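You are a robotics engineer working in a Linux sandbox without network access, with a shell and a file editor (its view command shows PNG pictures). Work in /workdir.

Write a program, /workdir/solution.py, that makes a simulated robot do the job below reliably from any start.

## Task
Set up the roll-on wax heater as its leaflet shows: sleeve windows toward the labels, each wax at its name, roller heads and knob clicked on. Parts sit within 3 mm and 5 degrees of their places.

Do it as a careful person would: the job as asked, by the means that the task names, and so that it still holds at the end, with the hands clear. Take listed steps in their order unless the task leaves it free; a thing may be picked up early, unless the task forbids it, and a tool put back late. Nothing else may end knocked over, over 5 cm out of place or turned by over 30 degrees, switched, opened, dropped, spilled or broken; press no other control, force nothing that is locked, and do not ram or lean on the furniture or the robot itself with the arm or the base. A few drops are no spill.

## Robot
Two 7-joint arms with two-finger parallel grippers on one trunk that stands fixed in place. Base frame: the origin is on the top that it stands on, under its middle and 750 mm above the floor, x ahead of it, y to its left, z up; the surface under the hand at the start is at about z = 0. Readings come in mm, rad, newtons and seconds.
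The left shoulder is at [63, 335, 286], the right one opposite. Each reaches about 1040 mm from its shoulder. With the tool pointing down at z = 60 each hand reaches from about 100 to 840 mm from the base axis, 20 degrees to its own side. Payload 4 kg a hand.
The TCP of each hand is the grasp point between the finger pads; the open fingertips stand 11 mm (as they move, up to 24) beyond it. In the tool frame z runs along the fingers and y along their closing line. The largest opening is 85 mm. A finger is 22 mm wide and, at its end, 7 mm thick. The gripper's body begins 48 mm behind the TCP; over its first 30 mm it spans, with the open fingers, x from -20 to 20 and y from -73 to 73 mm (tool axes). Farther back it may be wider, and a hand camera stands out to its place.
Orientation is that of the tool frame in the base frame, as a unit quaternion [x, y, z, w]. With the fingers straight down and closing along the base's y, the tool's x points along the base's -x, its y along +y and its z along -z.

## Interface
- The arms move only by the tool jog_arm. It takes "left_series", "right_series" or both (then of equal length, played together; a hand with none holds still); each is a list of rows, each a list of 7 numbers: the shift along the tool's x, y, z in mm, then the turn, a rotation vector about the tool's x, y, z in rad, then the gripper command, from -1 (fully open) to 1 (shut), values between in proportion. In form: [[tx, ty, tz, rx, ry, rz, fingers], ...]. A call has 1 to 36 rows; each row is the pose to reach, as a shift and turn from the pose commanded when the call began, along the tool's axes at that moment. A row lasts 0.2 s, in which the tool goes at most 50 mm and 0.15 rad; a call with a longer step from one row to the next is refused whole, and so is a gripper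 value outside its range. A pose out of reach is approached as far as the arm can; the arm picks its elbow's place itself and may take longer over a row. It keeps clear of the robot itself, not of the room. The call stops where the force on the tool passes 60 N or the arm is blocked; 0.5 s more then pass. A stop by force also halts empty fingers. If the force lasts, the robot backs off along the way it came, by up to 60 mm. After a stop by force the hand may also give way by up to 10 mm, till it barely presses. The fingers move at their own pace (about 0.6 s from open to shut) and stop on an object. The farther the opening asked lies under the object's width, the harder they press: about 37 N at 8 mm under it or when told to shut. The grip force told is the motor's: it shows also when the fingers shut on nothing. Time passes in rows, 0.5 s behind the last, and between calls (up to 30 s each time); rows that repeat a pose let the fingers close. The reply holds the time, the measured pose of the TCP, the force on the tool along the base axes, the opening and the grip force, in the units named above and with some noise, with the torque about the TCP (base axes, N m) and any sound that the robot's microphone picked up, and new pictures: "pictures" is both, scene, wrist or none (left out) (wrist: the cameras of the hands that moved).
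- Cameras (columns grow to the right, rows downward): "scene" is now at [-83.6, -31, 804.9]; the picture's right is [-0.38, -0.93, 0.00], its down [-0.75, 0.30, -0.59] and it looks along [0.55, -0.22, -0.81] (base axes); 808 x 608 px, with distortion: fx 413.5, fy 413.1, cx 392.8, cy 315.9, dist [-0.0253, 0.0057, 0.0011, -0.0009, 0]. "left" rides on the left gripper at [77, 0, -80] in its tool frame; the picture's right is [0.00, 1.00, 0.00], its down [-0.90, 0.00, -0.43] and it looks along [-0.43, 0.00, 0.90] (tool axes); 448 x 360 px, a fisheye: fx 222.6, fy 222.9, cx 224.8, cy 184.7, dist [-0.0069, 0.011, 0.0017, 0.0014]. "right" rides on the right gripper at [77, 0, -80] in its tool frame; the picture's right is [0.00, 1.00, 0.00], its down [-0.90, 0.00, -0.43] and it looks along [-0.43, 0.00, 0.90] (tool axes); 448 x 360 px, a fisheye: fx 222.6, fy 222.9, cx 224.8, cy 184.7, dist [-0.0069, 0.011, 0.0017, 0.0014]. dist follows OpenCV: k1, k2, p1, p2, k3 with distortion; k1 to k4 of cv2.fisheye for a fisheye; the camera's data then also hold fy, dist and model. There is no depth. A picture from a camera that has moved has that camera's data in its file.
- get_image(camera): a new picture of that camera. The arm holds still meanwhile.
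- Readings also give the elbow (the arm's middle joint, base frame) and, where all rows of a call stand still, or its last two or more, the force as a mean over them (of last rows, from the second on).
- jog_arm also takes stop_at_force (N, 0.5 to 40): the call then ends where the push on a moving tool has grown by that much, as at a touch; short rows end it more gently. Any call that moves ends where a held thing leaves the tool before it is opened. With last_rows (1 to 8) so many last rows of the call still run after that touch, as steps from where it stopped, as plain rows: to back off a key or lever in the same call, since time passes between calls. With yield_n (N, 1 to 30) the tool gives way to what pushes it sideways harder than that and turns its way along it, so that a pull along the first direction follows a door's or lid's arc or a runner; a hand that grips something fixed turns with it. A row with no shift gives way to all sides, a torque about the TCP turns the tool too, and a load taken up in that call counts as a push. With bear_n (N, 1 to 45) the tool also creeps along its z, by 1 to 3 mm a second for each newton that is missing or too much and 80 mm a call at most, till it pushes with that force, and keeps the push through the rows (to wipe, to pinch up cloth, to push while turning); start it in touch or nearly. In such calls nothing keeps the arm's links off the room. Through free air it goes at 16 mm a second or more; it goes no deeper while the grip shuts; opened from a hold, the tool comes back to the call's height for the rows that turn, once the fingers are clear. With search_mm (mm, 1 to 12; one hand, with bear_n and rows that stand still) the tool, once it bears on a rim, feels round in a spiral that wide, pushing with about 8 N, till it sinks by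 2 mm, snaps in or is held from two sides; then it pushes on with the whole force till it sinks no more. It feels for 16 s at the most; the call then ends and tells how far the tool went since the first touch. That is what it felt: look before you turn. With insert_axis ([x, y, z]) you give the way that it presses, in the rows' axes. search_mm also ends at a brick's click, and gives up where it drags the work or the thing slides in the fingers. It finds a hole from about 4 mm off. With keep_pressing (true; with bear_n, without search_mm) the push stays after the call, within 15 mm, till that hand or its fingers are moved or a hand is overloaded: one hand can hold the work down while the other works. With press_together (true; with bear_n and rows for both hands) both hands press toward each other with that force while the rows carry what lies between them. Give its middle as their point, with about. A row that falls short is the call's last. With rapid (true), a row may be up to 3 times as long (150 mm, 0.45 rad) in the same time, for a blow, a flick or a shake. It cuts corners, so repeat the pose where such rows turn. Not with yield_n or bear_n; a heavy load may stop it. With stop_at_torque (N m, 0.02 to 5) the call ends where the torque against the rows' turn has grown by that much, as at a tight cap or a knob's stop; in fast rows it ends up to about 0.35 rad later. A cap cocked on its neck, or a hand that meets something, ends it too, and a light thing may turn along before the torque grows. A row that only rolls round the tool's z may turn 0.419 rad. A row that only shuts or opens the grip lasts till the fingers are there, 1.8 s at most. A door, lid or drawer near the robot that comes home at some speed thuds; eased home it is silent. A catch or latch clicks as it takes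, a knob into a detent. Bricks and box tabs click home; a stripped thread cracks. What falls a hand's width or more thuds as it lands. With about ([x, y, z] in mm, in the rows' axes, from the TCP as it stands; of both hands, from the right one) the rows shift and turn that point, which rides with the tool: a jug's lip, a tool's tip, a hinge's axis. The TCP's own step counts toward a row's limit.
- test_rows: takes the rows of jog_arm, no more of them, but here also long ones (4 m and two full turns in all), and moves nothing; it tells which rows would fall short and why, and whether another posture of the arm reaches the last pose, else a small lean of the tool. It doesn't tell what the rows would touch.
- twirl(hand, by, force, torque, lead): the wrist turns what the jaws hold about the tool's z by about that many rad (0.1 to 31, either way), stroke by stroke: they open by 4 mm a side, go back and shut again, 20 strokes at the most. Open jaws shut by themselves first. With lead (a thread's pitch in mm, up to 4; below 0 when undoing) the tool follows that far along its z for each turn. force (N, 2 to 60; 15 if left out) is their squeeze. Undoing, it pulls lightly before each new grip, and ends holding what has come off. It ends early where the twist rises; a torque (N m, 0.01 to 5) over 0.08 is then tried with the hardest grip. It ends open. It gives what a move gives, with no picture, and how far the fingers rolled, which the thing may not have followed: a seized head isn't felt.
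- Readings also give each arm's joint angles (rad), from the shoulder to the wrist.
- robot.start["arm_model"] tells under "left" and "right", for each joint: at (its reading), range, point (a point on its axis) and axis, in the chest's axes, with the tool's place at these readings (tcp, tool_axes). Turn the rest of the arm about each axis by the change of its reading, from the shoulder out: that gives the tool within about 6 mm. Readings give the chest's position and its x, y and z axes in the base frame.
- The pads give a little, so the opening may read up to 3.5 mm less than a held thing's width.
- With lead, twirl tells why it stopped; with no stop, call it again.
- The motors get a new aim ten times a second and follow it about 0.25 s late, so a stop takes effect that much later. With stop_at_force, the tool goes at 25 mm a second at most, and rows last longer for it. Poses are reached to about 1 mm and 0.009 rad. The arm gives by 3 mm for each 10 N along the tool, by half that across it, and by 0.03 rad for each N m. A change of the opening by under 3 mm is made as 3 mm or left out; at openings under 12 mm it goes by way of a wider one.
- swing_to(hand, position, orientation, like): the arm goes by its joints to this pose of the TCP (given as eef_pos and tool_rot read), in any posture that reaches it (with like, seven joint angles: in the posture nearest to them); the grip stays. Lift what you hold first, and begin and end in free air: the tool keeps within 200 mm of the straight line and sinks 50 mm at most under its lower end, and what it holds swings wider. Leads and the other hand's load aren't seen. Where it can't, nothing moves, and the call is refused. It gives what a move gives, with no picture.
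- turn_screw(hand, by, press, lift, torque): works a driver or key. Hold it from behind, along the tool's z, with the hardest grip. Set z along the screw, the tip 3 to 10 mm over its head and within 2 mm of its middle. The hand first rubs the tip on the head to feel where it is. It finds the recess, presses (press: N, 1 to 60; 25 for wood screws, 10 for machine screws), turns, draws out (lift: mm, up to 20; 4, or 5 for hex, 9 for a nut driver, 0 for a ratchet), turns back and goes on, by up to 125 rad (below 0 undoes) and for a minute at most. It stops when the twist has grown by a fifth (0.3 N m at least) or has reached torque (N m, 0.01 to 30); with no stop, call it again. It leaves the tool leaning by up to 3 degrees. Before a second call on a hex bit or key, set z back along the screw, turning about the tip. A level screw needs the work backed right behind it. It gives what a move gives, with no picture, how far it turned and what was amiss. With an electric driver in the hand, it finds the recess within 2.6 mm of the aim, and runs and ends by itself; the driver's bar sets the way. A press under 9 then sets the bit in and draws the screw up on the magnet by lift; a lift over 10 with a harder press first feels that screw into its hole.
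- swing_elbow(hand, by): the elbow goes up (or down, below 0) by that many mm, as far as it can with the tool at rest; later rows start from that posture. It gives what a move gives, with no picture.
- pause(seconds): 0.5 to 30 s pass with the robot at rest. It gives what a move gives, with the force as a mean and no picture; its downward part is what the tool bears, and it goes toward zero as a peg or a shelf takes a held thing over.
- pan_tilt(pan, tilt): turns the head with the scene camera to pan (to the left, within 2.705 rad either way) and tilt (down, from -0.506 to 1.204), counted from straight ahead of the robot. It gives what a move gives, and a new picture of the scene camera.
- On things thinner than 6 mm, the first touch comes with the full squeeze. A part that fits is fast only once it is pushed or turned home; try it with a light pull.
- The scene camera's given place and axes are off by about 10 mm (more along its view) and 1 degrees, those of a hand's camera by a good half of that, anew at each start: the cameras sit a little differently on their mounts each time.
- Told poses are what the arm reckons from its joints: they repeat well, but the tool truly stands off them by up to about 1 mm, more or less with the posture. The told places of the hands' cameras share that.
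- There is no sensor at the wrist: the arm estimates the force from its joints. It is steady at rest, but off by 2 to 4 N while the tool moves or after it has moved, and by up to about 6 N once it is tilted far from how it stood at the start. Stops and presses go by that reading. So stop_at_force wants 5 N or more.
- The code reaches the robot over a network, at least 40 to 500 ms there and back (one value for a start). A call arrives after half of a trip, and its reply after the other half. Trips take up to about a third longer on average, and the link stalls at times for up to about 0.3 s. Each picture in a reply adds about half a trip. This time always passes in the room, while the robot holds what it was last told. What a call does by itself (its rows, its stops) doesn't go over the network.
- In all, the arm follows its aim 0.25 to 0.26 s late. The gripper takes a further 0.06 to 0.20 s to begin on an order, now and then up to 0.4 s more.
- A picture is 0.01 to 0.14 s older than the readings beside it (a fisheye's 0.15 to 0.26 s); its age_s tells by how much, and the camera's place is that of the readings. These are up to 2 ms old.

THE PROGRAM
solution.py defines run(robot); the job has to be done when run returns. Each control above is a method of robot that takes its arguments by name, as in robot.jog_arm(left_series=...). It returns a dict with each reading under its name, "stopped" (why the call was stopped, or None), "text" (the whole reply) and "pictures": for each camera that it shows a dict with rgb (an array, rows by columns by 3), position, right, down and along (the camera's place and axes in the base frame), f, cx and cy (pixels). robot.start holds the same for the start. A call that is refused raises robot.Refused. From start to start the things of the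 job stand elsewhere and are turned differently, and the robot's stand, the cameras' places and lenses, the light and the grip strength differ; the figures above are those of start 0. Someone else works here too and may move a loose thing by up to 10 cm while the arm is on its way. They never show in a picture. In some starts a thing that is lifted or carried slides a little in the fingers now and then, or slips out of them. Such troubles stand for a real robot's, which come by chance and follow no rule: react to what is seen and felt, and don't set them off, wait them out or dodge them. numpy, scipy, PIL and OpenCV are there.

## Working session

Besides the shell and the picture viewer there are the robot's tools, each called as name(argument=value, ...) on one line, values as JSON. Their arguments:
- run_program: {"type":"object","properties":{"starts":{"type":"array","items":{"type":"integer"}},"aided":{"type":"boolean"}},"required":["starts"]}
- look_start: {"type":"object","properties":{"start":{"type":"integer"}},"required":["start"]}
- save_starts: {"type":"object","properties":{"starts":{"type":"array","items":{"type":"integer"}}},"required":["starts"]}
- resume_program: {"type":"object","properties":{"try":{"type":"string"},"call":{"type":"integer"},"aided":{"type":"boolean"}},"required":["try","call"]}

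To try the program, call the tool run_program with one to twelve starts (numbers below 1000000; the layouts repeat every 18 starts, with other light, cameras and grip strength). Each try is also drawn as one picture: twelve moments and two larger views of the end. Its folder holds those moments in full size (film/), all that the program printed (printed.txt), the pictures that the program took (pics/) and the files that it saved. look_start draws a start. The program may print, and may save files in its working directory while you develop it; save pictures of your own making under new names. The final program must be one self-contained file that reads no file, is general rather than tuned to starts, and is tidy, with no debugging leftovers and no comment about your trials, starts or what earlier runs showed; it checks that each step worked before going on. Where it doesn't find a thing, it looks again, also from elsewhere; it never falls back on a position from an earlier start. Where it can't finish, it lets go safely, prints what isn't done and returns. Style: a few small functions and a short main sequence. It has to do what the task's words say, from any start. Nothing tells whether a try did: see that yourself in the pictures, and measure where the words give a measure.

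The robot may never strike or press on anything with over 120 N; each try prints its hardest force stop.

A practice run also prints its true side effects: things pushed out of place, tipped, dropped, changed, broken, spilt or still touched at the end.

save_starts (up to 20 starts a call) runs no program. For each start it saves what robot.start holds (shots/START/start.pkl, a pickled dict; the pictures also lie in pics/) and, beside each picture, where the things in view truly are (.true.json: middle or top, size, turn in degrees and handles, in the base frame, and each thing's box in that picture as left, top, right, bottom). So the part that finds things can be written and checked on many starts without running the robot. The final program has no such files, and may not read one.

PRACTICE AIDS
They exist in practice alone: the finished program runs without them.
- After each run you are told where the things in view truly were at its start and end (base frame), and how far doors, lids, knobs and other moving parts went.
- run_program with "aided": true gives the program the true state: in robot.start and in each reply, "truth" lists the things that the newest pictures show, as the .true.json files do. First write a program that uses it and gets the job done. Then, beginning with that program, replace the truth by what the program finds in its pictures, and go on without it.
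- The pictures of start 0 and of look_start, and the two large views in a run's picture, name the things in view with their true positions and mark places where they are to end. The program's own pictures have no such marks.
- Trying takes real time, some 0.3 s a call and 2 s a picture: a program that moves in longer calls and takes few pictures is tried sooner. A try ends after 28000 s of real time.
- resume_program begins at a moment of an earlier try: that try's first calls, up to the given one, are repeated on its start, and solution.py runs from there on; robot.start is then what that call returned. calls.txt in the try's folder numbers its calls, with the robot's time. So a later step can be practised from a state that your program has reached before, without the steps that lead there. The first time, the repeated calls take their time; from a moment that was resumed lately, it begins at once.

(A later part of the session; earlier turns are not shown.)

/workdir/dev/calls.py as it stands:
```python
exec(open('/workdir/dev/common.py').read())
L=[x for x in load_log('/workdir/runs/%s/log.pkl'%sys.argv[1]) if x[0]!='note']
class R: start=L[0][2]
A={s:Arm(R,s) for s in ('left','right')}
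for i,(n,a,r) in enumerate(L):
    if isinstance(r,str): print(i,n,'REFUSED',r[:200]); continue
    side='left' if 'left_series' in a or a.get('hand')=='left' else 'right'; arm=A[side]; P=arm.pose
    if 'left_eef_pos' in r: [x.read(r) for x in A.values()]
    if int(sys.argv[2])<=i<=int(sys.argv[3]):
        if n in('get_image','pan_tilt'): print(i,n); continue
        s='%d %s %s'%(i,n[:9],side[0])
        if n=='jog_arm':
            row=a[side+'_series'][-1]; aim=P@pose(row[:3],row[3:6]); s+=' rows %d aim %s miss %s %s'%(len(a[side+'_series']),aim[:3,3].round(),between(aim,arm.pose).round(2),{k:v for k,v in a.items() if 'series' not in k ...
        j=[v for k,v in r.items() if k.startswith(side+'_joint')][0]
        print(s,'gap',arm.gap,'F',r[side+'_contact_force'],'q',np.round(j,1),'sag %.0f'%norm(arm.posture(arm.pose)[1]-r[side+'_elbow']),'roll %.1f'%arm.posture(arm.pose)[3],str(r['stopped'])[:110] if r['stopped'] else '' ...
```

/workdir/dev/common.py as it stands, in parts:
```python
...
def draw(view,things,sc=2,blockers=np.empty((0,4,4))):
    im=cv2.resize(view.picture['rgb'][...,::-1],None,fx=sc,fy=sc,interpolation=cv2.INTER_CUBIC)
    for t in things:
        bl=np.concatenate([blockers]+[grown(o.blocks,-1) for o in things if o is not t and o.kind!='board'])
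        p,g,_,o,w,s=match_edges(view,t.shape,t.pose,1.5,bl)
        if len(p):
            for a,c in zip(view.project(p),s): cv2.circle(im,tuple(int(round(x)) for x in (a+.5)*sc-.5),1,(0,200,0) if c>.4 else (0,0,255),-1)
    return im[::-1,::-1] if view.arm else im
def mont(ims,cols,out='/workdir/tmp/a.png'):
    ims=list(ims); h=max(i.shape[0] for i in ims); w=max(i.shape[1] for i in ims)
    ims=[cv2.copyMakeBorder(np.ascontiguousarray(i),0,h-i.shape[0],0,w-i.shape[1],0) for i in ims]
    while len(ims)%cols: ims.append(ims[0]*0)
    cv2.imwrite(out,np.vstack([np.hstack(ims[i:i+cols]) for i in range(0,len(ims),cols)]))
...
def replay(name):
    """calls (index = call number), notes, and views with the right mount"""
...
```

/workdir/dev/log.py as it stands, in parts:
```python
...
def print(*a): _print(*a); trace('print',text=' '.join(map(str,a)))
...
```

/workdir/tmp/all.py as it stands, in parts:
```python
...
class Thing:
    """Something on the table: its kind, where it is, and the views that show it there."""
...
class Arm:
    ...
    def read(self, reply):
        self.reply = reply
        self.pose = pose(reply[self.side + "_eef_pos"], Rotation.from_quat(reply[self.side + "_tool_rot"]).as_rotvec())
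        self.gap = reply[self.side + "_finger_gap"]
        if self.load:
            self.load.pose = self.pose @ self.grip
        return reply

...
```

run_program(starts=[36,37,38,39,40,42,43,44,45,47,49,50], aided=true)

```text
start 36: the program ran to its end; ended at 1519 s after 539 calls; force stops 0; side effects: none; picture: runs/017_start36/film.png
truly, at the start (base frame, mm): heater dock middle [496.0, -281.0, 32.0], turned -45.0 degrees; heating sleeve middle [187.0, -156.0, 52.0], turned 122.0 degrees; honey roll-on cartridge middle [505.0, -488.0, 63.0], turned -19.0 degrees; roller cover middle [325.0, -254.0, 20.0], turned 103.0 degrees; heating sleeve middle [237.0, -81.0, 52.0], turned -45.0 degrees; rose roll-on cartridge middle [760.0, -655.0, 13.0], turned -91.0 degrees; roller cover middle [272.0, -185.0, 20.0], turned -62.0 degrees; heating sleeve middle [269.0, 6.0, 52.0], turned -165.0 degrees; aloe roll-on cartridge middle [368.0, -451.0, 13.0], turned -84.0 degrees; roller cover middle [347.0, -131.0, 20.0], turned -16.0 degrees; roller head middle [562.0, -540.0, 23.0], turned -55.0 degrees; roller head middle [642.0, -492.0, 23.0], turned -63.0 degrees; roller head middle [689.0, -437.0, 23.0], turned -79.0 degrees; heat knob middle [392.0, -288.0, 18.0], turned 68.0 degrees; wax heater leaflet middle [571.0, -106.0, 133.0], turned -46.0 degrees; wax board middle [467.0, -311.0, 4.0], turned -45.0 degrees
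truly, at the end (base frame, mm): heater dock middle [498.0, -281.0, 32.0], turned -45.0 degrees; heating sleeve middle [550.0, -321.0, 68.0], turned -45.0 degrees; honey roll-on cartridge middle [430.0, -202.0, 89.0], turned -46.0 degrees; roller cover middle [488.0, -261.0, 160.0], turned -45.0 degrees; heating sleeve middle [489.0, -261.0, 68.0], turned -45.0 degrees; rose roll-on cartridge middle [489.0, -261.0, 89.0], turned -45.0 degrees; roller cover middle [550.0, -321.0, 160.0], turned 135.0 degrees; heating sleeve middle [430.0, -201.0, 68.0], turned -45.0 degrees; aloe roll-on cartridge middle [550.0, -321.0, 89.0], turned 135.0 degrees; roller cover middle [429.0, -201.0, 160.0], turned 135.0 degrees; roller head middle [430.0, -202.0, 151.0], turned -45.0 degrees; roller head middle [489.0, -261.0, 150.0], turned -46.0 degrees; roller head middle [550.0, -321.0, 151.0], turned -45.0 degrees; heat knob middle [591.0, -369.0, 54.0], turned 83.0 degrees
The heater is set up.

start 37: the program ran to its end; ended at 1579 s after 583 calls; force stops 0; side effects: none; picture: runs/017_start37/film.png
truly, at the start (base frame, mm): heater dock middle [428.0, -215.0, 32.0], turned -46.0 degrees; heating sleeve middle [55.0, -162.0, 44.0], turned -24.0 degrees; honey roll-on cartridge middle [687.0, -399.0, 63.0], turned 122.0 degrees; roller cover middle [190.0, -140.0, 20.0], turned -46.0 degrees; heating sleeve middle [199.0, -47.0, 52.0], turned 54.0 degrees; rose roll-on cartridge middle [611.0, -529.0, 63.0], turned -78.0 degrees; roller cover middle [263.0, -100.0, 20.0], turned -129.0 degrees; heating sleeve middle [219.0, 61.0, 52.0], turned -168.0 degrees; aloe roll-on cartridge middle [352.0, -427.0, 17.0], turned 159.0 degrees; roller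 cover middle [290.0, -42.0, 20.0], turned -46.0 degrees; roller head middle [474.0, -403.0, 23.0], turned -43.0 degrees; roller head middle [548.0, -406.0, 23.0], turned -46.0 degrees; roller head middle [598.0, -357.0, 23.0], turned -46.0 degrees; heat knob middle [312.0, -275.0, 18.0], turned -15.0 degrees; wax heater leaflet middle [514.0, -26.0, 133.0], turned -49.0 degrees; buffer block middle [783.0, 6.0, 13.0], turned -65.0 degrees
truly, at the end (base frame, mm): heater dock middle [430.0, -215.0, 32.0], turned -46.0 degrees; heating sleeve middle [482.0, -256.0, 68.0], turned -46.0 degrees; honey roll-on cartridge middle [362.0, -135.0, 89.0], turned -46.0 degrees; roller cover middle [422.0, -195.0, 160.0], turned -45.0 degrees; heating sleeve middle [362.0, -135.0, 68.0], turned -46.0 degrees; rose roll-on cartridge middle [423.0, -195.0, 89.0], turned -46.0 degrees; roller cover middle [482.0, -256.0, 160.0], turned -45.0 degrees; heating sleeve middle [422.0, -195.0, 68.0], turned -46.0 degrees; aloe roll-on cartridge middle [482.0, -256.0, 89.0], turned -46.0 degrees; roller cover middle [363.0, -135.0, 160.0], turned -46.0 degrees; roller head middle [423.0, -195.0, 151.0], turned -45.0 degrees; roller head middle [363.0, -135.0, 151.0], turned 134.0 degrees; roller head middle [482.0, -256.0, 150.0], turned -46.0 degrees; heat knob middle [522.0, -304.0, 54.0], turned -141.0 degrees
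rose sleeve: the sleeve slipped out of the fingers
aloe cover: the cover slipped out of the fingers
The heater is set up.

start 38: the program ran to its end; ended at 1273 s after 444 calls; force stops 0; side effects: none; picture: runs/017_start38/film.png
truly, at the start (base frame, mm): heater dock middle [426.0, -211.0, 32.0], turned -45.0 degrees; heating sleeve middle [80.0, -192.0, 44.0], turned -32.0 degrees; honey roll-on cartridge middle [715.0, -426.0, 63.0], turned 90.0 degrees; roller cover middle [205.0, -170.0, 20.0], turned 78.0 degrees; heating sleeve middle [202.0, -49.0, 52.0], turned 175.0 degrees; rose roll-on cartridge middle [476.0, -638.0, 55.0], turned 65.0 degrees; roller cover middle [346.0, -279.0, 20.0], turned 9.0 degrees; heating sleeve middle [218.0, 42.0, 52.0], turned -45.0 degrees; aloe roll-on cartridge middle [648.0, -480.0, 63.0], turned 104.0 degrees; roller cover middle [295.0, -52.0, 20.0], turned -132.0 degrees; roller head middle [499.0, -449.0, 23.0], turned -45.0 degrees; roller head middle [568.0, -416.0, 23.0], turned 68.0 degrees; roller head middle [630.0, -366.0, 23.0], turned -37.0 degrees; heat knob middle [266.0, -226.0, 18.0], turned -127.0 degrees; wax heater leaflet middle [574.0, -89.0, 133.0], turned -45.0 degrees; wax board middle [396.0, -240.0, 4.0], turned -45.0 degrees
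truly, at the end (base frame, mm): heater dock middle [426.0, -211.0, 32.0], turned -45.0 degrees; heating sleeve middle [477.0, -251.0, 68.0], turned -45.0 degrees; honey roll-on cartridge middle [358.0, -131.0, 89.0], turned -45.0 degrees; roller cover middle [359.0, -132.0, 160.0], turned 135.0 degrees; heating sleeve middle [418.0, -191.0, 68.0], turned -45.0 degrees; rose roll-on cartridge middle [418.0, -191.0, 89.0], turned 135.0 degrees; roller cover middle [477.0, -251.0, 160.0], turned 135.0 degrees; heating sleeve middle [358.0, -131.0, 68.0], turned -45.0 degrees; aloe roll-on cartridge middle [477.0, -251.0, 89.0], turned 135.0 degrees; roller cover middle [418.0, -191.0, 160.0], turned 135.0 degrees; roller head middle [477.0, -251.0, 150.0], turned -46.0 degrees; roller head middle [358.0, -131.0, 151.0], turned -45.0 degrees; roller head middle [418.0, -191.0, 150.0], turned -45.0 degrees; heat knob middle [519.0, -299.0, 54.0], turned 132.0 degrees
The heater is set up.

start 39: the program ran to its end; ended at 1016 s after 427 calls; force stops 0; side effects: none; picture: runs/017_start39/film.png
truly, at the start (base frame, mm): heater dock middle [505.0, -297.0, 32.0], turned -46.0 degrees; heating sleeve middle [196.0, -143.0, 52.0], turned -46.0 degrees; honey roll-on cartridge middle [771.0, -508.0, 63.0], turned -24.0 degrees; roller cover middle [268.0, -220.0, 20.0], turned -46.0 degrees; heating sleeve middle [230.0, -63.0, 52.0], turned -102.0 degrees; rose roll-on cartridge middle [543.0, -663.0, 55.0], turned -13.0 degrees; roller cover middle [337.0, -186.0, 20.0], turned 137.0 degrees; heating sleeve middle [418.0, -17.0, 44.0], turned -119.0 degrees; aloe roll-on cartridge middle [731.0, -573.0, 63.0], turned -99.0 degrees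; roller cover middle [369.0, -122.0, 20.0], turned -46.0 degrees; roller head middle [529.0, -470.0, 23.0], turned 118.0 degrees; roller head middle [662.0, -521.0, 23.0], turned 103.0 degrees; roller head middle [712.0, -448.0, 23.0], turned -112.0 degrees; heat knob middle [364.0, -274.0, 18.0], turned 131.0 degrees; wax heater leaflet middle [682.0, -197.0, 133.0], turned -43.0 degrees; wax board middle [475.0, -326.0, 4.0], turned -46.0 degrees
truly, at the end (base frame, mm): heater dock middle [506.0, -297.0, 32.0], turned -46.0 degrees; heating sleeve middle [556.0, -338.0, 68.0], turned -46.0 degrees; honey roll-on cartridge middle [438.0, -216.0, 89.0], turned -45.0 degrees; roller cover middle [556.0, -338.0, 160.0], turned -47.0 degrees; heating sleeve middle [438.0, -216.0, 68.0], turned -46.0 degrees; rose roll-on cartridge middle [498.0, -276.0, 89.0], turned -46.0 degrees; roller cover middle [498.0, -276.0, 160.0], turned -46.0 degrees; heating sleeve middle [498.0, -277.0, 68.0], turned -46.0 degrees; aloe roll-on cartridge middle [556.0, -338.0, 89.0], turned -46.0 degrees; roller cover middle [438.0, -216.0, 160.0], turned 134.0 degrees; roller head middle [556.0, -338.0, 151.0], turned 134.0 degrees; roller head middle [438.0, -216.0, 150.0], turned 135.0 degrees; roller head middle [497.0, -276.0, 151.0], turned -46.0 degrees; heat knob middle [597.0, -386.0, 54.0], turned 54.0 degrees
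The heater is set up.

start 40: the program ran to its end; ended at 1150 s after 503 calls; force stops 0; side effects: none; picture: runs/017_start40/film.png
truly, at the start (base frame, mm): heater dock middle [451.0, -212.0, 32.0], turned -48.0 degrees; heating sleeve middle [58.0, -147.0, 44.0], turned 157.0 degrees; honey roll-on cartridge middle [477.0, -378.0, 63.0], turned 45.0 degrees; roller cover middle [211.0, -106.0, 20.0], turned -141.0 degrees; heating sleeve middle [139.0, 28.0, 52.0], turned -152.0 degrees; rose roll-on cartridge middle [425.0, -612.0, 55.0], turned 136.0 degrees; roller cover middle [313.0, -244.0, 20.0], turned -72.0 degrees; heating sleeve middle [205.0, 83.0, 52.0], turned -4.0 degrees; aloe roll-on cartridge middle [680.0, -431.0, 63.0], turned 126.0 degrees; roller cover middle [308.0, -63.0, 20.0], turned -124.0 degrees; roller head middle [378.0, -349.0, 23.0], turned -62.0 degrees; roller head middle [548.0, -399.0, 23.0], turned -45.0 degrees; roller head middle [622.0, -338.0, 23.0], turned 174.0 degrees; heat knob middle [221.0, -186.0, 18.0], turned -69.0 degrees; wax heater leaflet middle [527.0, -38.0, 133.0], turned -44.0 degrees; wax board middle [396.0, -240.0, 4.0], turned -45.0 degrees
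truly, at the end (base frame, mm): heater dock middle [452.0, -212.0, 32.0], turned -48.0 degrees; heating sleeve middle [444.0, -191.0, 68.0], turned -48.0 degrees; honey roll-on cartridge middle [388.0, -127.0, 89.0], turned -48.0 degrees; roller cover middle [387.0, -127.0, 160.0], turned -48.0 degrees; heating sleeve middle [501.0, -255.0, 68.0], turned -48.0 degrees; rose roll-on cartridge middle [444.0, -191.0, 89.0], turned 132.0 degrees; roller cover middle [445.0, -191.0, 160.0], turned -49.0 degrees; heating sleeve middle [388.0, -127.0, 68.0], turned -48.0 degrees; aloe roll-on cartridge middle [501.0, -255.0, 89.0], turned 132.0 degrees; roller cover middle [501.0, -254.0, 160.0], turned 132.0 degrees; roller head middle [444.0, -191.0, 151.0], turned -49.0 degrees; roller head middle [501.0, -255.0, 151.0], turned -48.0 degrees; roller head middle [388.0, -127.0, 151.0], turned -49.0 degrees; heat knob middle [539.0, -305.0, 54.0], turned -55.0 degrees
honey sleeve: the sleeve slipped out of the fingers
honey sleeve: the sleeve slipped out of the fingers
The heater is set up.

start 42: the program ran to its end; ended at 5463 s after 1680 calls; force stops 0; side effects: none; picture: runs/017_start42/film.png
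truly, at the start (base frame, mm): heater dock middle [426.0, -211.0, 32.0], turned -45.0 degrees; heating sleeve middle [127.0, -99.0, 52.0], turned 56.0 degrees; honey roll-on cartridge middle [707.0, -448.0, 63.0], turned 102.0 degrees; roller cover middle [353.0, -315.0, 20.0], turned -151.0 degrees; heating sleeve middle [127.0, -1.0, 52.0], turned 50.0 degrees; rose roll-on cartridge middle [554.0, -489.0, 63.0], turned 7.0 degrees; roller cover middle [297.0, -252.0, 20.0], turned 135.0 degrees; heating sleeve middle [306.0, 39.0, 48.0], turned -167.0 degrees; aloe roll-on cartridge middle [619.0, -424.0, 63.0], turned 133.0 degrees; roller cover middle [333.0, -26.0, 19.0], turned 52.0 degrees; roller head middle [430.0, -387.0, 23.0], turned 150.0 degrees; roller head middle [548.0, -400.0, 23.0], turned -45.0 degrees; roller head middle [598.0, -350.0, 23.0], turned -45.0 degrees; heat knob middle [216.0, -210.0, 16.0], turned -47.0 degrees; wax heater leaflet middle [603.0, -125.0, 133.0], turned -48.0 degrees; wax board middle [396.0, -240.0, 4.0], turned -45.0 degrees
truly, at the end (base frame, mm): heater dock middle [426.0, -210.0, 32.0], turned -45.0 degrees; heating sleeve middle [418.0, -191.0, 68.0], turned -45.0 degrees; honey roll-on cartridge middle [358.0, -130.0, 89.0], turned -45.0 degrees; roller cover middle [353.0, -315.0, 20.0], turned -151.0 degrees; heating sleeve middle [478.0, -250.0, 68.0], turned -45.0 degrees; rose roll-on cartridge middle [418.0, -191.0, 89.0], turned -45.0 degrees; roller cover middle [297.0, -252.0, 20.0], turned 135.0 degrees; heating sleeve middle [358.0, -131.0, 68.0], turned -45.0 degrees; aloe roll-on cartridge middle [477.0, -250.0, 89.0], turned 135.0 degrees; roller cover middle [334.0, -26.0, 19.0],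 turned 51.0 degrees; roller head middle [359.0, -131.0, 151.0], turned -44.0 degrees; roller head middle [444.0, -128.0, 28.0], turned -160.0 degrees; roller head middle [418.0, -190.0, 151.0], turned -45.0 degrees; heat knob middle [520.0, -298.0, 54.0], turned 94.0 degrees
aloe sleeve: the sleeve slipped out of the fingers
aloe sleeve: the sleeve slipped out of the fingers
honey roller head: the head slipped out of the fingers
aloe roller head: the hands have no way to take the head
aloe roller head: the fingers shut to 48 mm, which is not the head
aloe roller head: the head is not where it was
aloe roller head: the hands have no way to take the head
aloe roller head: the hands have no way to take the head
aloe roller head: the head is not where it was
aloe roller head: the head is not where it was
aloe roller head: no head is to be seen
aloe roller head: no head is to be seen
aloe roller head: no head is to be seen
aloe roller head: the head is not where it was
aloe roller head: the head is not where it was
aloe roller head: no head is to be seen
aloe roller head: no head is to be seen
aloe roller head: the head is not where it was
Not done: aloe roller head, honey cover, rose cover, aloe cover

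start 43: the program ran to its end; ended at 1568 s after 639 calls; force stops 0; side effects: none; picture: runs/017_start43/film.png
truly, at the start (base frame, mm): heater dock middle [355.0, -281.0, 32.0], turned -45.0 degrees; heating sleeve middle [54.0, -157.0, 52.0], turned -15.0 degrees; honey roll-on cartridge middle [603.0, -453.0, 63.0], turned 149.0 degrees; roller cover middle [117.0, -209.0, 20.0], turned -45.0 degrees; heating sleeve middle [85.0, -89.0, 52.0], turned 122.0 degrees; rose roll-on cartridge middle [379.0, -668.0, 55.0], turned -105.0 degrees; roller cover middle [166.0, -159.0, 20.0], turned -45.0 degrees; heating sleeve middle [180.0, 30.0, 47.0], turned -10.0 degrees; aloe roll-on cartridge middle [592.0, -673.0, 13.0], turned 10.0 degrees; roller cover middle [216.0, -110.0, 20.0], turned -45.0 degrees; roller head middle [368.0, -511.0, 20.0], turned 142.0 degrees; roller head middle [477.0, -470.0, 23.0], turned -45.0 degrees; roller head middle [527.0, -421.0, 23.0], turned -45.0 degrees; heat knob middle [158.0, -255.0, 18.0], turned 0.0 degrees; wax heater leaflet middle [505.0, -156.0, 133.0], turned -51.0 degrees; wax board middle [325.0, -311.0, 4.0], turned -45.0 degrees
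truly, at the end (base frame, mm): heater dock middle [353.0, -278.0, 32.0], turned -45.0 degrees; heating sleeve middle [405.0, -318.0, 68.0], turned -45.0 degrees; honey roll-on cartridge middle [285.0, -198.0, 89.0], turned -45.0 degrees; roller cover middle [405.0, -318.0, 160.0], turned 135.0 degrees; heating sleeve middle [345.0, -258.0, 68.0], turned -45.0 degrees; rose roll-on cartridge middle [345.0, -258.0, 89.0], turned -45.0 degrees; roller cover middle [346.0, -258.0, 160.0], turned -45.0 degrees; heating sleeve middle [285.0, -198.0, 68.0], turned -45.0 degrees; aloe roll-on cartridge middle [405.0, -318.0, 89.0], turned 135.0 degrees; roller cover middle [285.0, -198.0, 160.0], turned 135.0 degrees; roller head middle [345.0, -258.0, 151.0], turned 135.0 degrees; roller head middle [285.0, -198.0, 151.0], turned 135.0 degrees; roller head middle [405.0, -318.0, 150.0], turned -45.0 degrees; heat knob middle [446.0, -366.0, 54.0], turned -105.0 degrees
rose sleeve: the sleeve slipped out of the fingers
rose sleeve: the sleeve slipped out of the fingers
rose cartridge: the rose slipped out of the fingers
aloe cartridge: the aloe slipped out of the fingers
aloe roller head: the head is not where it was
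The heater is set up.

start 44: the program ran to its end; ended at 1426 s after 598 calls; force stops 0; side effects: none; picture: runs/017_start44/film.png
truly, at the start (base frame, mm): heater dock middle [355.0, -281.0, 32.0], turned -45.0 degrees; heating sleeve middle [-5.0, -229.0, 44.0], turned 10.0 degrees; honey roll-on cartridge middle [684.0, -587.0, 25.0], turned -62.0 degrees; roller cover middle [249.0, -337.0, 20.0], turned 18.0 degrees; heating sleeve middle [58.0, -103.0, 52.0], turned 72.0 degrees; rose roll-on cartridge middle [401.0, -637.0, 25.0], turned -149.0 degrees; roller cover middle [173.0, -124.0, 20.0], turned 90.0 degrees; heating sleeve middle [105.0, 22.0, 51.0], turned 77.0 degrees; aloe roll-on cartridge middle [281.0, -504.0, 13.0], turned 106.0 degrees; roller cover middle [260.0, -107.0, 20.0], turned -135.0 degrees; roller head middle [428.0, -520.0, 23.0], turned -45.0 degrees; roller head middle [477.0, -470.0, 23.0], turned -45.0 degrees; roller head middle [527.0, -421.0, 23.0], turned -45.0 degrees; heat knob middle [183.0, -298.0, 18.0], turned -111.0 degrees; wax heater leaflet middle [502.0, -149.0, 133.0], turned -44.0 degrees; wax board middle [325.0, -311.0, 4.0], turned -45.0 degrees
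truly, at the end (base frame, mm): heater dock middle [355.0, -282.0, 32.0], turned -45.0 degrees; heating sleeve middle [407.0, -321.0, 68.0], turned -45.0 degrees; honey roll-on cartridge middle [287.0, -202.0, 89.0], turned 135.0 degrees; roller cover middle [408.0, -322.0, 160.0], turned -45.0 degrees; heating sleeve middle [287.0, -201.0, 68.0], turned -45.0 degrees; rose roll-on cartridge middle [347.0, -261.0, 89.0], turned -45.0 degrees; roller cover middle [287.0, -202.0, 160.0], turned -45.0 degrees; heating sleeve middle [347.0, -262.0, 68.0], turned -45.0 degrees; aloe roll-on cartridge middle [407.0, -322.0, 89.0], turned -45.0 degrees; roller cover middle [347.0, -261.0, 160.0], turned 135.0 degrees; roller head middle [287.0, -202.0, 150.0], turned -45.0 degrees; roller head middle [347.0, -261.0, 151.0], turned -45.0 degrees; roller head middle [407.0, -322.0, 151.0], turned -45.0 degrees; heat knob middle [449.0, -369.0, 54.0], turned -149.0 degrees
The heater is set up.

start 45: the program ran to its end; ended at 962 s after 422 calls; force stops 0; side effects: none; picture: runs/017_start45/film.png
truly, at the start (base frame, mm): heater dock middle [496.0, -281.0, 32.0], turned -45.0 degrees; heating sleeve middle [194.0, -148.0, 52.0], turned -168.0 degrees; honey roll-on cartridge middle [757.0, -522.0, 63.0], turned -44.0 degrees; roller cover middle [297.0, -297.0, 18.0], turned 37.0 degrees; heating sleeve middle [237.0, -81.0, 52.0], turned -45.0 degrees; rose roll-on cartridge middle [564.0, -649.0, 55.0], turned 180.0 degrees; roller cover middle [271.0, -177.0, 20.0], turned 58.0 degrees; heating sleeve middle [360.0, 21.0, 44.0], turned 74.0 degrees; aloe roll-on cartridge middle [504.0, -459.0, 63.0], turned 142.0 degrees; roller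 cover middle [357.0, -110.0, 20.0], turned -45.0 degrees; roller head middle [569.0, -520.0, 23.0], turned -45.0 degrees; roller head middle [619.0, -470.0, 23.0], turned -45.0 degrees; roller head middle [695.0, -432.0, 23.0], turned -100.0 degrees; heat knob middle [359.0, -247.0, 18.0], turned -49.0 degrees; wax heater leaflet middle [680.0, -176.0, 133.0], turned -48.0 degrees; wax board middle [467.0, -311.0, 4.0], turned -45.0 degrees
truly, at the end (base frame, mm): heater dock middle [498.0, -281.0, 32.0], turned -45.0 degrees; heating sleeve middle [490.0, -262.0, 68.0], turned -45.0 degrees; honey roll-on cartridge middle [430.0, -202.0, 89.0], turned -45.0 degrees; roller cover middle [552.0, -322.0, 160.0], turned -44.0 degrees; heating sleeve middle [551.0, -322.0, 68.0], turned -45.0 degrees; rose roll-on cartridge middle [490.0, -262.0, 89.0], turned 135.0 degrees; roller cover middle [490.0, -262.0, 160.0], turned -45.0 degrees; heating sleeve middle [430.0, -202.0, 68.0], turned -45.0 degrees; aloe roll-on cartridge middle [551.0, -322.0, 89.0], turned 135.0 degrees; roller cover middle [430.0, -202.0, 160.0], turned 135.0 degrees; roller head middle [551.0, -322.0, 151.0], turned -45.0 degrees; roller head middle [489.0, -262.0, 151.0], turned -45.0 degrees; roller head middle [430.0, -202.0, 151.0], turned -45.0 degrees; heat knob middle [591.0, -369.0, 54.0], turned -91.0 degrees
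The heater is set up.

start 47: the program ran to its end; ended at 1334 s after 551 calls; force stops 0; side effects: none; picture: runs/017_start47/film.png
truly, at the start (base frame, mm): heater dock middle [390.0, -246.0, 32.0], turned -45.0 degrees; heating sleeve middle [78.0, -98.0, 52.0], turned -45.0 degrees; honey roll-on cartridge middle [682.0, -468.0, 63.0], turned 65.0 degrees; roller cover middle [175.0, -216.0, 20.0], turned 46.0 degrees; heating sleeve middle [131.0, -46.0, 52.0], turned -45.0 degrees; rose roll-on cartridge middle [432.0, -552.0, 55.0], turned 100.0 degrees; roller cover middle [199.0, -262.0, 19.0], turned 52.0 degrees; heating sleeve middle [288.0, 53.0, 44.0], turned 40.0 degrees; aloe roll-on cartridge middle [590.0, -455.0, 63.0], turned 92.0 degrees; roller cover middle [300.0, -52.0, 16.0], turned 137.0 degrees; roller head middle [378.0, -424.0, 23.0], turned 66.0 degrees; roller head middle [513.0, -435.0, 23.0], turned -45.0 degrees; roller head middle [562.0, -385.0, 23.0], turned -45.0 degrees; heat knob middle [139.0, -182.0, 18.0], turned -128.0 degrees; wax heater leaflet middle [534.0, -103.0, 133.0], turned -45.0 degrees; wax board middle [361.0, -276.0, 4.0], turned -45.0 degrees
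truly, at the end (base frame, mm): heater dock middle [392.0, -246.0, 32.0], turned -45.0 degrees; heating sleeve middle [444.0, -287.0, 68.0], turned -45.0 degrees; honey roll-on cartridge middle [323.0, -166.0, 89.0], turned -45.0 degrees; roller cover middle [322.0, -166.0, 160.0], turned 135.0 degrees; heating sleeve middle [384.0, -227.0, 68.0], turned -45.0 degrees; rose roll-on cartridge middle [385.0, -227.0, 89.0], turned 135.0 degrees; roller cover middle [385.0, -227.0, 160.0], turned -45.0 degrees; heating sleeve middle [323.0, -166.0, 68.0], turned -45.0 degrees; aloe roll-on cartridge middle [445.0, -287.0, 89.0], turned 135.0 degrees; roller cover middle [444.0, -286.0, 160.0], turned 135.0 degrees; roller head middle [445.0, -287.0, 151.0], turned 135.0 degrees; roller head middle [385.0, -227.0, 151.0], turned -45.0 degrees; roller head middle [323.0, -166.0, 150.0], turned 135.0 degrees; heat knob middle [485.0, -334.0, 54.0], turned -133.0 degrees
knob: row 1 steps farther than a row can; nothing moved
honey cover: the cover slipped out of the fingers
The heater is set up.

start 49: the program ran to its end; ended at 1046 s after 460 calls; force stops 0; side effects: none; picture: runs/017_start49/film.png
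truly, at the start (base frame, mm): heater dock middle [467.0, -262.0, 32.0], turned -46.0 degrees; heating sleeve middle [162.0, -128.0, 52.0], turned -73.0 degrees; honey roll-on cartridge middle [830.0, -451.0, 13.0], turned 120.0 degrees; roller cover middle [230.0, -185.0, 20.0], turned -46.0 degrees; heating sleeve middle [229.0, -68.0, 52.0], turned 102.0 degrees; rose roll-on cartridge middle [475.0, -585.0, 55.0], turned -52.0 degrees; roller cover middle [424.0, -392.0, 20.0], turned -41.0 degrees; heating sleeve middle [395.0, 99.0, 44.0], turned 105.0 degrees; aloe roll-on cartridge middle [653.0, -488.0, 63.0], turned 4.0 degrees; roller cover middle [318.0, -107.0, 20.0], turned -36.0 degrees; roller head middle [536.0, -501.0, 23.0], turned -46.0 degrees; roller head middle [586.0, -453.0, 23.0], turned -46.0 degrees; roller head middle [636.0, -404.0, 23.0], turned -46.0 degrees; heat knob middle [379.0, -317.0, 18.0], turned -94.0 degrees; wax heater leaflet middle [614.0, -138.0, 133.0], turned -48.0 degrees; wax board middle [436.0, -291.0, 4.0], turned -46.0 degrees
truly, at the end (base frame, mm): heater dock middle [468.0, -262.0, 32.0], turned -46.0 degrees; heating sleeve middle [519.0, -304.0, 68.0], turned -46.0 degrees; honey roll-on cartridge middle [401.0, -182.0, 89.0], turned 134.0 degrees; roller cover middle [519.0, -304.0, 160.0], turned -46.0 degrees; heating sleeve middle [460.0, -242.0, 68.0], turned -46.0 degrees; rose roll-on cartridge middle [460.0, -242.0, 89.0], turned -46.0 degrees; roller cover middle [401.0, -181.0, 160.0], turned -46.0 degrees; heating sleeve middle [401.0, -182.0, 68.0], turned -46.0 degrees; aloe roll-on cartridge middle [519.0, -303.0, 89.0], turned -46.0 degrees; roller cover middle [460.0, -243.0, 160.0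], turned 134.0 degrees; roller head middle [519.0, -303.0, 150.0], turned -46.0 degrees; roller head middle [460.0, -242.0, 151.0], turned -46.0 degrees; roller head middle [401.0, -182.0, 151.0], turned -46.0 degrees; heat knob middle [559.0, -351.0, 54.0], turned 156.0 degrees
The heater is set up.

start 50: the program ran to its end; ended at 1639 s after 575 calls; force stops 0; side effects: none; picture: runs/017_start50/film.png
truly, at the start (base frame, mm): heater dock middle [496.0, 282.0, 32.0], turned -135.0 degrees; heating sleeve middle [644.0, 593.0, 52.0], turned -135.0 degrees; honey roll-on cartridge middle [247.0, 10.0, 63.0], turned -65.0 degrees; roller cover middle [621.0, 478.0, 20.0], turned 39.0 degrees; heating sleeve middle [696.0, 541.0, 52.0], turned -135.0 degrees; rose roll-on cartridge middle [157.0, 197.0, 55.0], turned -146.0 degrees; roller cover middle [405.0, 401.0, 19.0], turned 6.0 degrees; heating sleeve middle [880.0, 376.0, 44.0], turned -69.0 degrees; aloe roll-on cartridge middle [187.0, -29.0, 17.0], turned -19.0 degrees; roller cover middle [668.0, 421.0, 20.0], turned -135.0 degrees; roller head middle [356.0, 289.0, 23.0], turned -39.0 degrees; roller head middle [295.0, 140.0, 23.0], turned -40.0 degrees; roller head middle [367.0, 86.0, 23.0], turned 176.0 degrees; heat knob middle [491.0, 463.0, 18.0], turned 149.0 degrees; wax heater leaflet middle [670.0, 170.0, 133.0], turned -142.0 degrees; client towel middle [143.0, -137.0, 29.0], its own corners [[43.0, -102.0, 3.0], [175.0, -136.0, 3.0], [273.0, -212.0, 3.0], [53.0, -80.0, 29.0]], 19% lying open
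truly, at the end (base frame, mm): heater dock middle [496.0, 282.0, 32.0], turned -135.0 degrees; heating sleeve middle [576.0, 350.0, 68.0], turned -135.0 degrees; honey roll-on cartridge middle [575.0, 351.0, 89.0], turned 45.0 degrees; roller cover middle [621.0, 478.0, 20.0], turned 39.0 degrees; heating sleeve middle [517.0, 290.0, 68.0], turned -135.0 degrees; rose roll-on cartridge middle [517.0, 290.0, 89.0], turned -135.0 degrees; roller cover middle [405.0, 402.0, 19.0], turned 6.0 degrees; heating sleeve middle [455.0, 230.0, 68.0], turned -135.0 degrees; aloe roll-on cartridge middle [187.0, -29.0, 17.0], turned -19.0 degrees; roller cover middle [668.0, 421.0, 20.0], turned -135.0 degrees; roller head middle [356.0, 289.0, 23.0], turned -39.0 degrees; roller head middle [295.0, 140.0, 23.0], turned -40.0 degrees; roller head middle [367.0, 86.0, 23.0], turned 176.0 degrees; heat knob middle [408.0, 189.0, 54.0], turned 113.0 degrees; gel polish bottle middle [552.0, -358.0, 171.0], turned 139.0 degrees; gel polish bottle middle [599.0, -405.0, 171.0], turned 131.0 degrees
rose sleeve: the sleeve slipped out of the fingers
aloe cartridge: the aloe is not where it was
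aloe cartridge: the aloe is not where it was
aloe cartridge: the aloe is not where it was
aloe cartridge: the aloe is not where it was
aloe cartridge: the aloe is not where it was
aloe cartridge: the aloe is not where it was
aloe cartridge: the aloe is not where it was
aloe cartridge: the aloe is not where it was
aloe cartridge: the aloe is not where it was
aloe cartridge: the aloe is not where it was
aloe cartridge: the aloe is not where it was
aloe cartridge: the aloe is not where it was
aloe cartridge: the aloe is not where it was
aloe cartridge: the aloe is not where it was
aloe cartridge: the aloe is not where it was
Not done: aloe cartridge, honey roller head, rose roller head, aloe roller head, honey cover, rose cover, aloe cover
```

```bash
cd /workdir; python3 dev/notes.py 017_start50 250 330 inspect,move,pick,print | cut -c1-200 | head -14; echo; python3 dev/notes.py 017_start42 300 560 inspect,move,print,search,pick,shut | grep -v '^   ' | cut -c1-200 | head -40; python3 dev/notes.py 017_start47 40 100 | grep -v '^   '| cut -c1-160 | head -14
```

```text
272 inspect kind=aloe lost=False found=0.81 [204.3  23.1  21.3] y161 t95
272 move name=aloe cartridge side=left cost=7.46 seats=False skew=0 grip=[ -0.  -15.1  20.7] y90 t120 end=[664.4 594.4   7.7] y-135 t0 part=[204.3  23.1  21.3] y161 t95
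274 pick n=125 score=0.40 off=[-0.3 -0.1 -0.6 | 0.1 -0.0 -0.1]
274 print text=aloe cartridge: the aloe is not where it was
288 inspect kind=aloe lost=True found=None
294 inspect kind=aloe lost=False found=0.82 [204.4  22.8  21.3] y161 t95
294 move name=aloe cartridge side=left cost=7.46 seats=False skew=0 grip=[ -0.  -15.1  20.7] y90 t120 end=[664.4 594.4   7.7] y-135 t0 part=[204.4  22.8  21.3] y161 t95
296 pick n=125 score=0.40 off=[-0.2 0.0 -0.7 | 0.1 -0.1 0.0]
296 print text=aloe cartridge: the aloe is not where it was
309 inspect kind=aloe lost=True found=None
315 inspect kind=aloe lost=False found=0.81 [204.4  23.   21.4] y161 t95
315 move name=aloe cartridge side=left cost=7.46 seats=False skew=0 grip=[ -0.  -15.1  20.7] y90 t120 end=[664.4 594.4   7.7] y-135 t0 part=[204.4  23.   21.4] y161 t95
317 pick n=125 score=0.40 off=[-0.1 0.1 -0.3 | 0.2 0.0 -0.0]
317 print text=aloe cartridge: the aloe is not where it was

306 inspect kind=head lost=False found=0.63 [ 548.1 -399.4    7.7] y135 t0
306 move name=honey roller head side=right cost=3.66 seats=True skew=0 grip=[-0.   0.  25.7] y180 t180 end=[ 357.3 -130.6  135.6] y-45 t0 part=[ 548.1 -399.4    7.7] y135 t0
308 pick n=124 score=0.60 off=[-0.4 0.1 -0.0 | -0.1 -0.1 -0.0]
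311 shut gap=32.10 off=[-0.1 -0.6 0.1 | -0.0 0.1 0.4]
314 print text=honey roller head: the head slipped out of the fingers
325 inspect kind=head lost=True found=None
336 inspect kind=head lost=False found=None
341 inspect kind=head lost=False found=0.71 [ 430.  -387.2    7.5] y150 t0
341 move name=honey roller head side=right cost=3.72 seats=True skew=0 grip=[-0.   0.  25.7] y180 t180 end=[ 357.2 -130.6  135.6] y-45 t0 part=[ 430.  -387.2    7.5] y150 t0
343 pick n=124 score=0.66 off=[-0.0 0.3 -0.0 | -0.0 -0.1 -0.3]
346 shut gap=32.10 off=[0.3 -1.0 0.3 | -0.1 0.0 -0.5]
372 inspect kind=head lost=False found=0.59 [ 597.5 -349.6    7.7] y135 t0
372 move name=rose roller head side=right cost=3.62 seats=True skew=0 grip=[-0.   0.  25.7] y180 t180 end=[ 417.7 -190.6  135.6] y135 t0 part=[ 597.5 -349.6    7.7] y135 t0
374 pick n=124 score=0.59 off=[-0.9 0.1 -0.1 | -0.0 -0.1 0.1]
377 shut gap=32.10 off=[0.1 -0.6 -0.1 | 0.0 0.3 -0.0]
400 search kind=head left=3 things=
412 inspect kind=head lost=False found=None
436 search kind=head left=2 things=
445 search kind=head left=1 things=
454 inspect kind=head lost=False found=None
464 inspect kind=head lost=False found=None
469 inspect kind=head lost=False found=0.53 [ 397.6 -101.9   24. ] y134 t90
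469 print text=aloe roller head: the hands have no way to take the head
483 inspect kind=head lost=False found=None
487 search kind=head left=3 things=
498 inspect kind=head lost=False found=None
524 search kind=head left=2 things=
534 search kind=head left=1 things=
540 inspect kind=head lost=False found=0.48 [ 346.6 -144.6  155.6] y136 t90
540 move name=aloe roller head side=right cost=10.57 seats=False skew=0 grip=[ 0. 16.  6.] y-90 t90 end=[ 610.9 -447.    23.1] y-15 t90 part=[ 346.6 -144.6  155.6] y136 t90
542 pick n=98 score=0.35 off=[-0.9 -0.0 -0.0 | -0.0 0.7 0.1]
545 shut gap=48.30 off=[-0.2 -0.0 -0.2 | 0.1 -0.2 0.1]
547 print text=aloe roller head: the fingers shut to 48 mm, which is not the head
41 stock things=
47 inspect kind=knob lost=False found=0.72 [ 138.8 -181.5    8. ] y-7 t0
47 move name=knob side=left cost=8.59 seats=True skew=0 grip=[-3.9  3.9 30.5] y-45 t165 end=[ 483.5 -332.6   44. ] y-15 t0 part=[ 138.8 -181.5    8. ] y-7 t0
69 pick n=58 score=0.72 off=[0.3 0.6 -0.0 | 0.1 0.1 0.1]
72 shut gap=29.70 off=[-0.9 0.2 0.2 | -0.0 -0.3 0.1]
75 load n=44 kept=0.49 slid=0.50 off=[0.7 -0.0 0.6 | 0.0 0.0 0.0]
75 holder n=57 first=0.72 score=0.72 off=[0.2 -0.4 -0.0 | -0.0 0.0 0.1]
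78 load n=44 kept=0.47 slid=0.50 off=[0.2 0.0 0.2 | 0.0 0.0 0.0]
78 holder n=46 first=0.71 score=0.71 off=[0.3 -0.4 -0.0 | -0.0 0.0 0.1]
81 touch over=8.69 off=[1.9 0.3 -8.5 | 0.3 0.0 0.3]
82 spiral over=0.79 off=[-0.8 -0.2 -1.0 | -0.2 1.3 0.2] why= it sank and bears again, or is held from two sides
83 press force=26 z=75.10 clicked=False
84 press force=40 z=69.90 clicked=False
85 load n=40 kept=0.13 slid=0.49 off=[-1.4 -0.0 -5.8 | -0.0 -1.0 -0.0]
```

```bash
cd /workdir && python3 dev/calls.py 017_start47 83 95 | cut -c1-260; python3 dev/notes.py 017_start47 85 110 | cut -c1-160; python3 dev/calls.py 017_start42 311 315 | cut -c1-260; cat > tmp/v.py <<'EOF'
exec(open('/workdir/dev/common.py').read())
calls,N,V,arms=replay('017_start50')
T=[d for t,d in N if t=='move' and d['call']==272][0]['part']
ims=[draw(V[c],[Thing('aloe',T)],1.5) for c in (272,274)]
calls,N,V,arms=replay('017_start42')
for c in sorted(V):
    if 314<c<326 or 436<c<446: print(c,[ (t['centre'],t['yaw'],t.get('tilt')) for t in V[c].truth if 'head' in t['name'] and t['centre'][1]>-200 and t['centre'][2]<100])
ims+=[draw(V[c],[],1.5) for c in sorted(V) if 314<c<326 or 440<c<446][:4]
mont(ims,3)
EOF
python3 tmp/v.py
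```

```text
83 jog_arm l rows 23 aim [ 481. -327.   46.] miss [  8.58   0.32 -27.74   0.     0.01   0.  ] {'stop_at_force': 26} gap 29.7 F [0.3, -0.6, 1.4] q [ 1.   1.2  0.1  0.7 -0.1  1.   0.1] sag 0 roll -0.1 stopped in row 17 (left hand): the force on the tool changed 
84 jog_arm l rows 30 aim [ 481. -327.   36.] miss [ 12.39  -0.25 -31.22  -0.     0.     0.  ] {'stop_at_force': 40} gap 29.7 F [-1.2, -0.4, 1.3] q [ 1.   1.2  0.1  0.6 -0.1  1.   0.1] sag 1 roll -0.1 stopped in row 30 (left hand): the force on the tool changed
85 get_image
86 jog_arm l rows 1 aim [ 483. -329.   70.] miss [-1.62  0.45  0.45  0.   -0.01  0.  ]  gap 49.9 F [-0.7, -0.4, -2.0] q [ 1.   1.2  0.1  0.6 -0.1  1.   0.1] sag 1 roll -0.1  
87 jog_arm l rows 4 aim [ 475. -316.  117.] miss [ 0.12 -0.84 -0.54 -0.   -0.    0.  ]  gap 49.9 F [-0.1, 0.2, 0.1] q [ 1.   1.1  0.1  0.7 -0.1  1.1  0.1] sag 1 roll -0.1  
88 jog_arm l rows 30 aim [ 457. -290.  144.] miss [ 17.98  15.05 -10.66   0.     0.    -0.  ]  gap 0.0 F [0.8, -1.6, -1.2] q [ 1.   1.3 -0.3  0.   0.2  1.8  2.4] sag 14 roll -2.4  
89 jog_arm REFUSED row 1 steps farther than a row can; nothing moved
90 jog_arm l rows 10 aim [ 367. -152.  400.] miss [-0.18  1.36 -1.1  -0.    0.    0.  ]  gap 84.9 F [0.2, 0.6, -0.3] q [ 0.9  0.7 -0.3  0.5  0.2  1.9  2.3] sag 29 roll -2.4  
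91 swing_to l gap 84.9 F [1.0, 0.3, -0.9] q [-0.5  0.1  0.1  1.4 -0.   1.6 -0. ] sag 3 roll 0.0  
92 jog_arm r rows 19 aim [ 488. -335.  143.] miss [ 0.34  0.33 -0.52 -0.   -0.    0.  ]  gap 85.1 F [-1.7, -1.0, 1.6] q [-0.1  0.5  0.   1.8 -0.3  0.9 -1.5] sag 2 roll -1.5  
93 get_image
94 jog_arm r rows 30 aim [ 481. -331.  143.] miss [ 1.23 -0.07 -0.14 -0.    0.    0.  ]  gap 85.1 F [-0.7, -1.0, 0.2] q [-0.2  0.5 -0.5  1.8  0.5  0.9  0.4] sag 81 roll 0.7  
95 swing_elb r gap 85.1 F [-0.7, 0.1, -1.0] q [-0.1  0.5 -0.3  1.8  0.4  0.9  0.5] sag 53 roll 0.7  
85 load n=40 kept=0.13 slid=0.49 off=[-1.4 -0.0 -5.8 | -0.0 -1.0 -0.0]
85 in over=0.60 clicked=False
89 print text=knob: row 1 steps farther than a row can; nothing moved
97 inspect kind=knob lost=False found=0.74 [ 483.7 -332.5   45.7] y-10 t1
99 top over=1.18
100 press force=30 z=88.50 clicked=False
101 press force=40 z=87.20 clicked=True
106 dock n=482 score=0.72 off=[-0.4 0.2 0.1 | 0.0 0.0 0.0]
106 check score=0.77 off=[0.4 -0.3 0.8 | -0.4 -0.5 -0.0]
311 jog_arm r rows 1 aim [ 549. -400.   33.] miss [-0.14 -0.14 -0.7   0.    0.    0.01]  gap 32.1 F [1.2, -0.7, -0.4] q [-0.1  0.8  0.   1.7 -0.1  0.7 -0.6] sag 3 roll -0.6  
312 jog_arm r rows 3 aim [ 549. -399.   58.] miss [ 0.14  0.14  0.5  -0.    0.    0.  ]  gap 32.1 F [1.5, 1.7, -0.6] q [-0.1  0.7  0.1  1.7 -0.1  0.7 -0.6] sag 3 roll -0.6  
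313 jog_arm r rows 30 aim [ 399. -189.  205.] miss [-0.34 -1.85 -0.44 -0.    0.   -0.  ]  gap 32.1 F [1.6, 0.0, -0.4] q [-0.1  0.3 -0.6  1.9  0.2  1.   1. ] sag 69 roll 1.3  
314 jog_arm r rows 11 aim [ 357. -131.  214.] miss [-15.77  -2.39   2.76   0.    -0.01   0.15]  gap 23.1 F [1.7, -0.1, -0.3] q [-0.1  0.3 -0.8  1.9  0.3  1.   1.4] sag 84 roll 1.7 stopped in row 6 (right hand): the held thing left the tool; the commanded pose 
315 get_image
315 []
318 []
320 []
322 []
325 []
439 [([444.0, -128.0, 28.0], -160.0, 143)]
441 [([444.0, -128.0, 28.0], -160.0, 143)]
443 [([444.0, -128.0, 28.0], -160.0, 143)]
445 [([444.0, -128.0, 28.0], -160.0, 143)]
```

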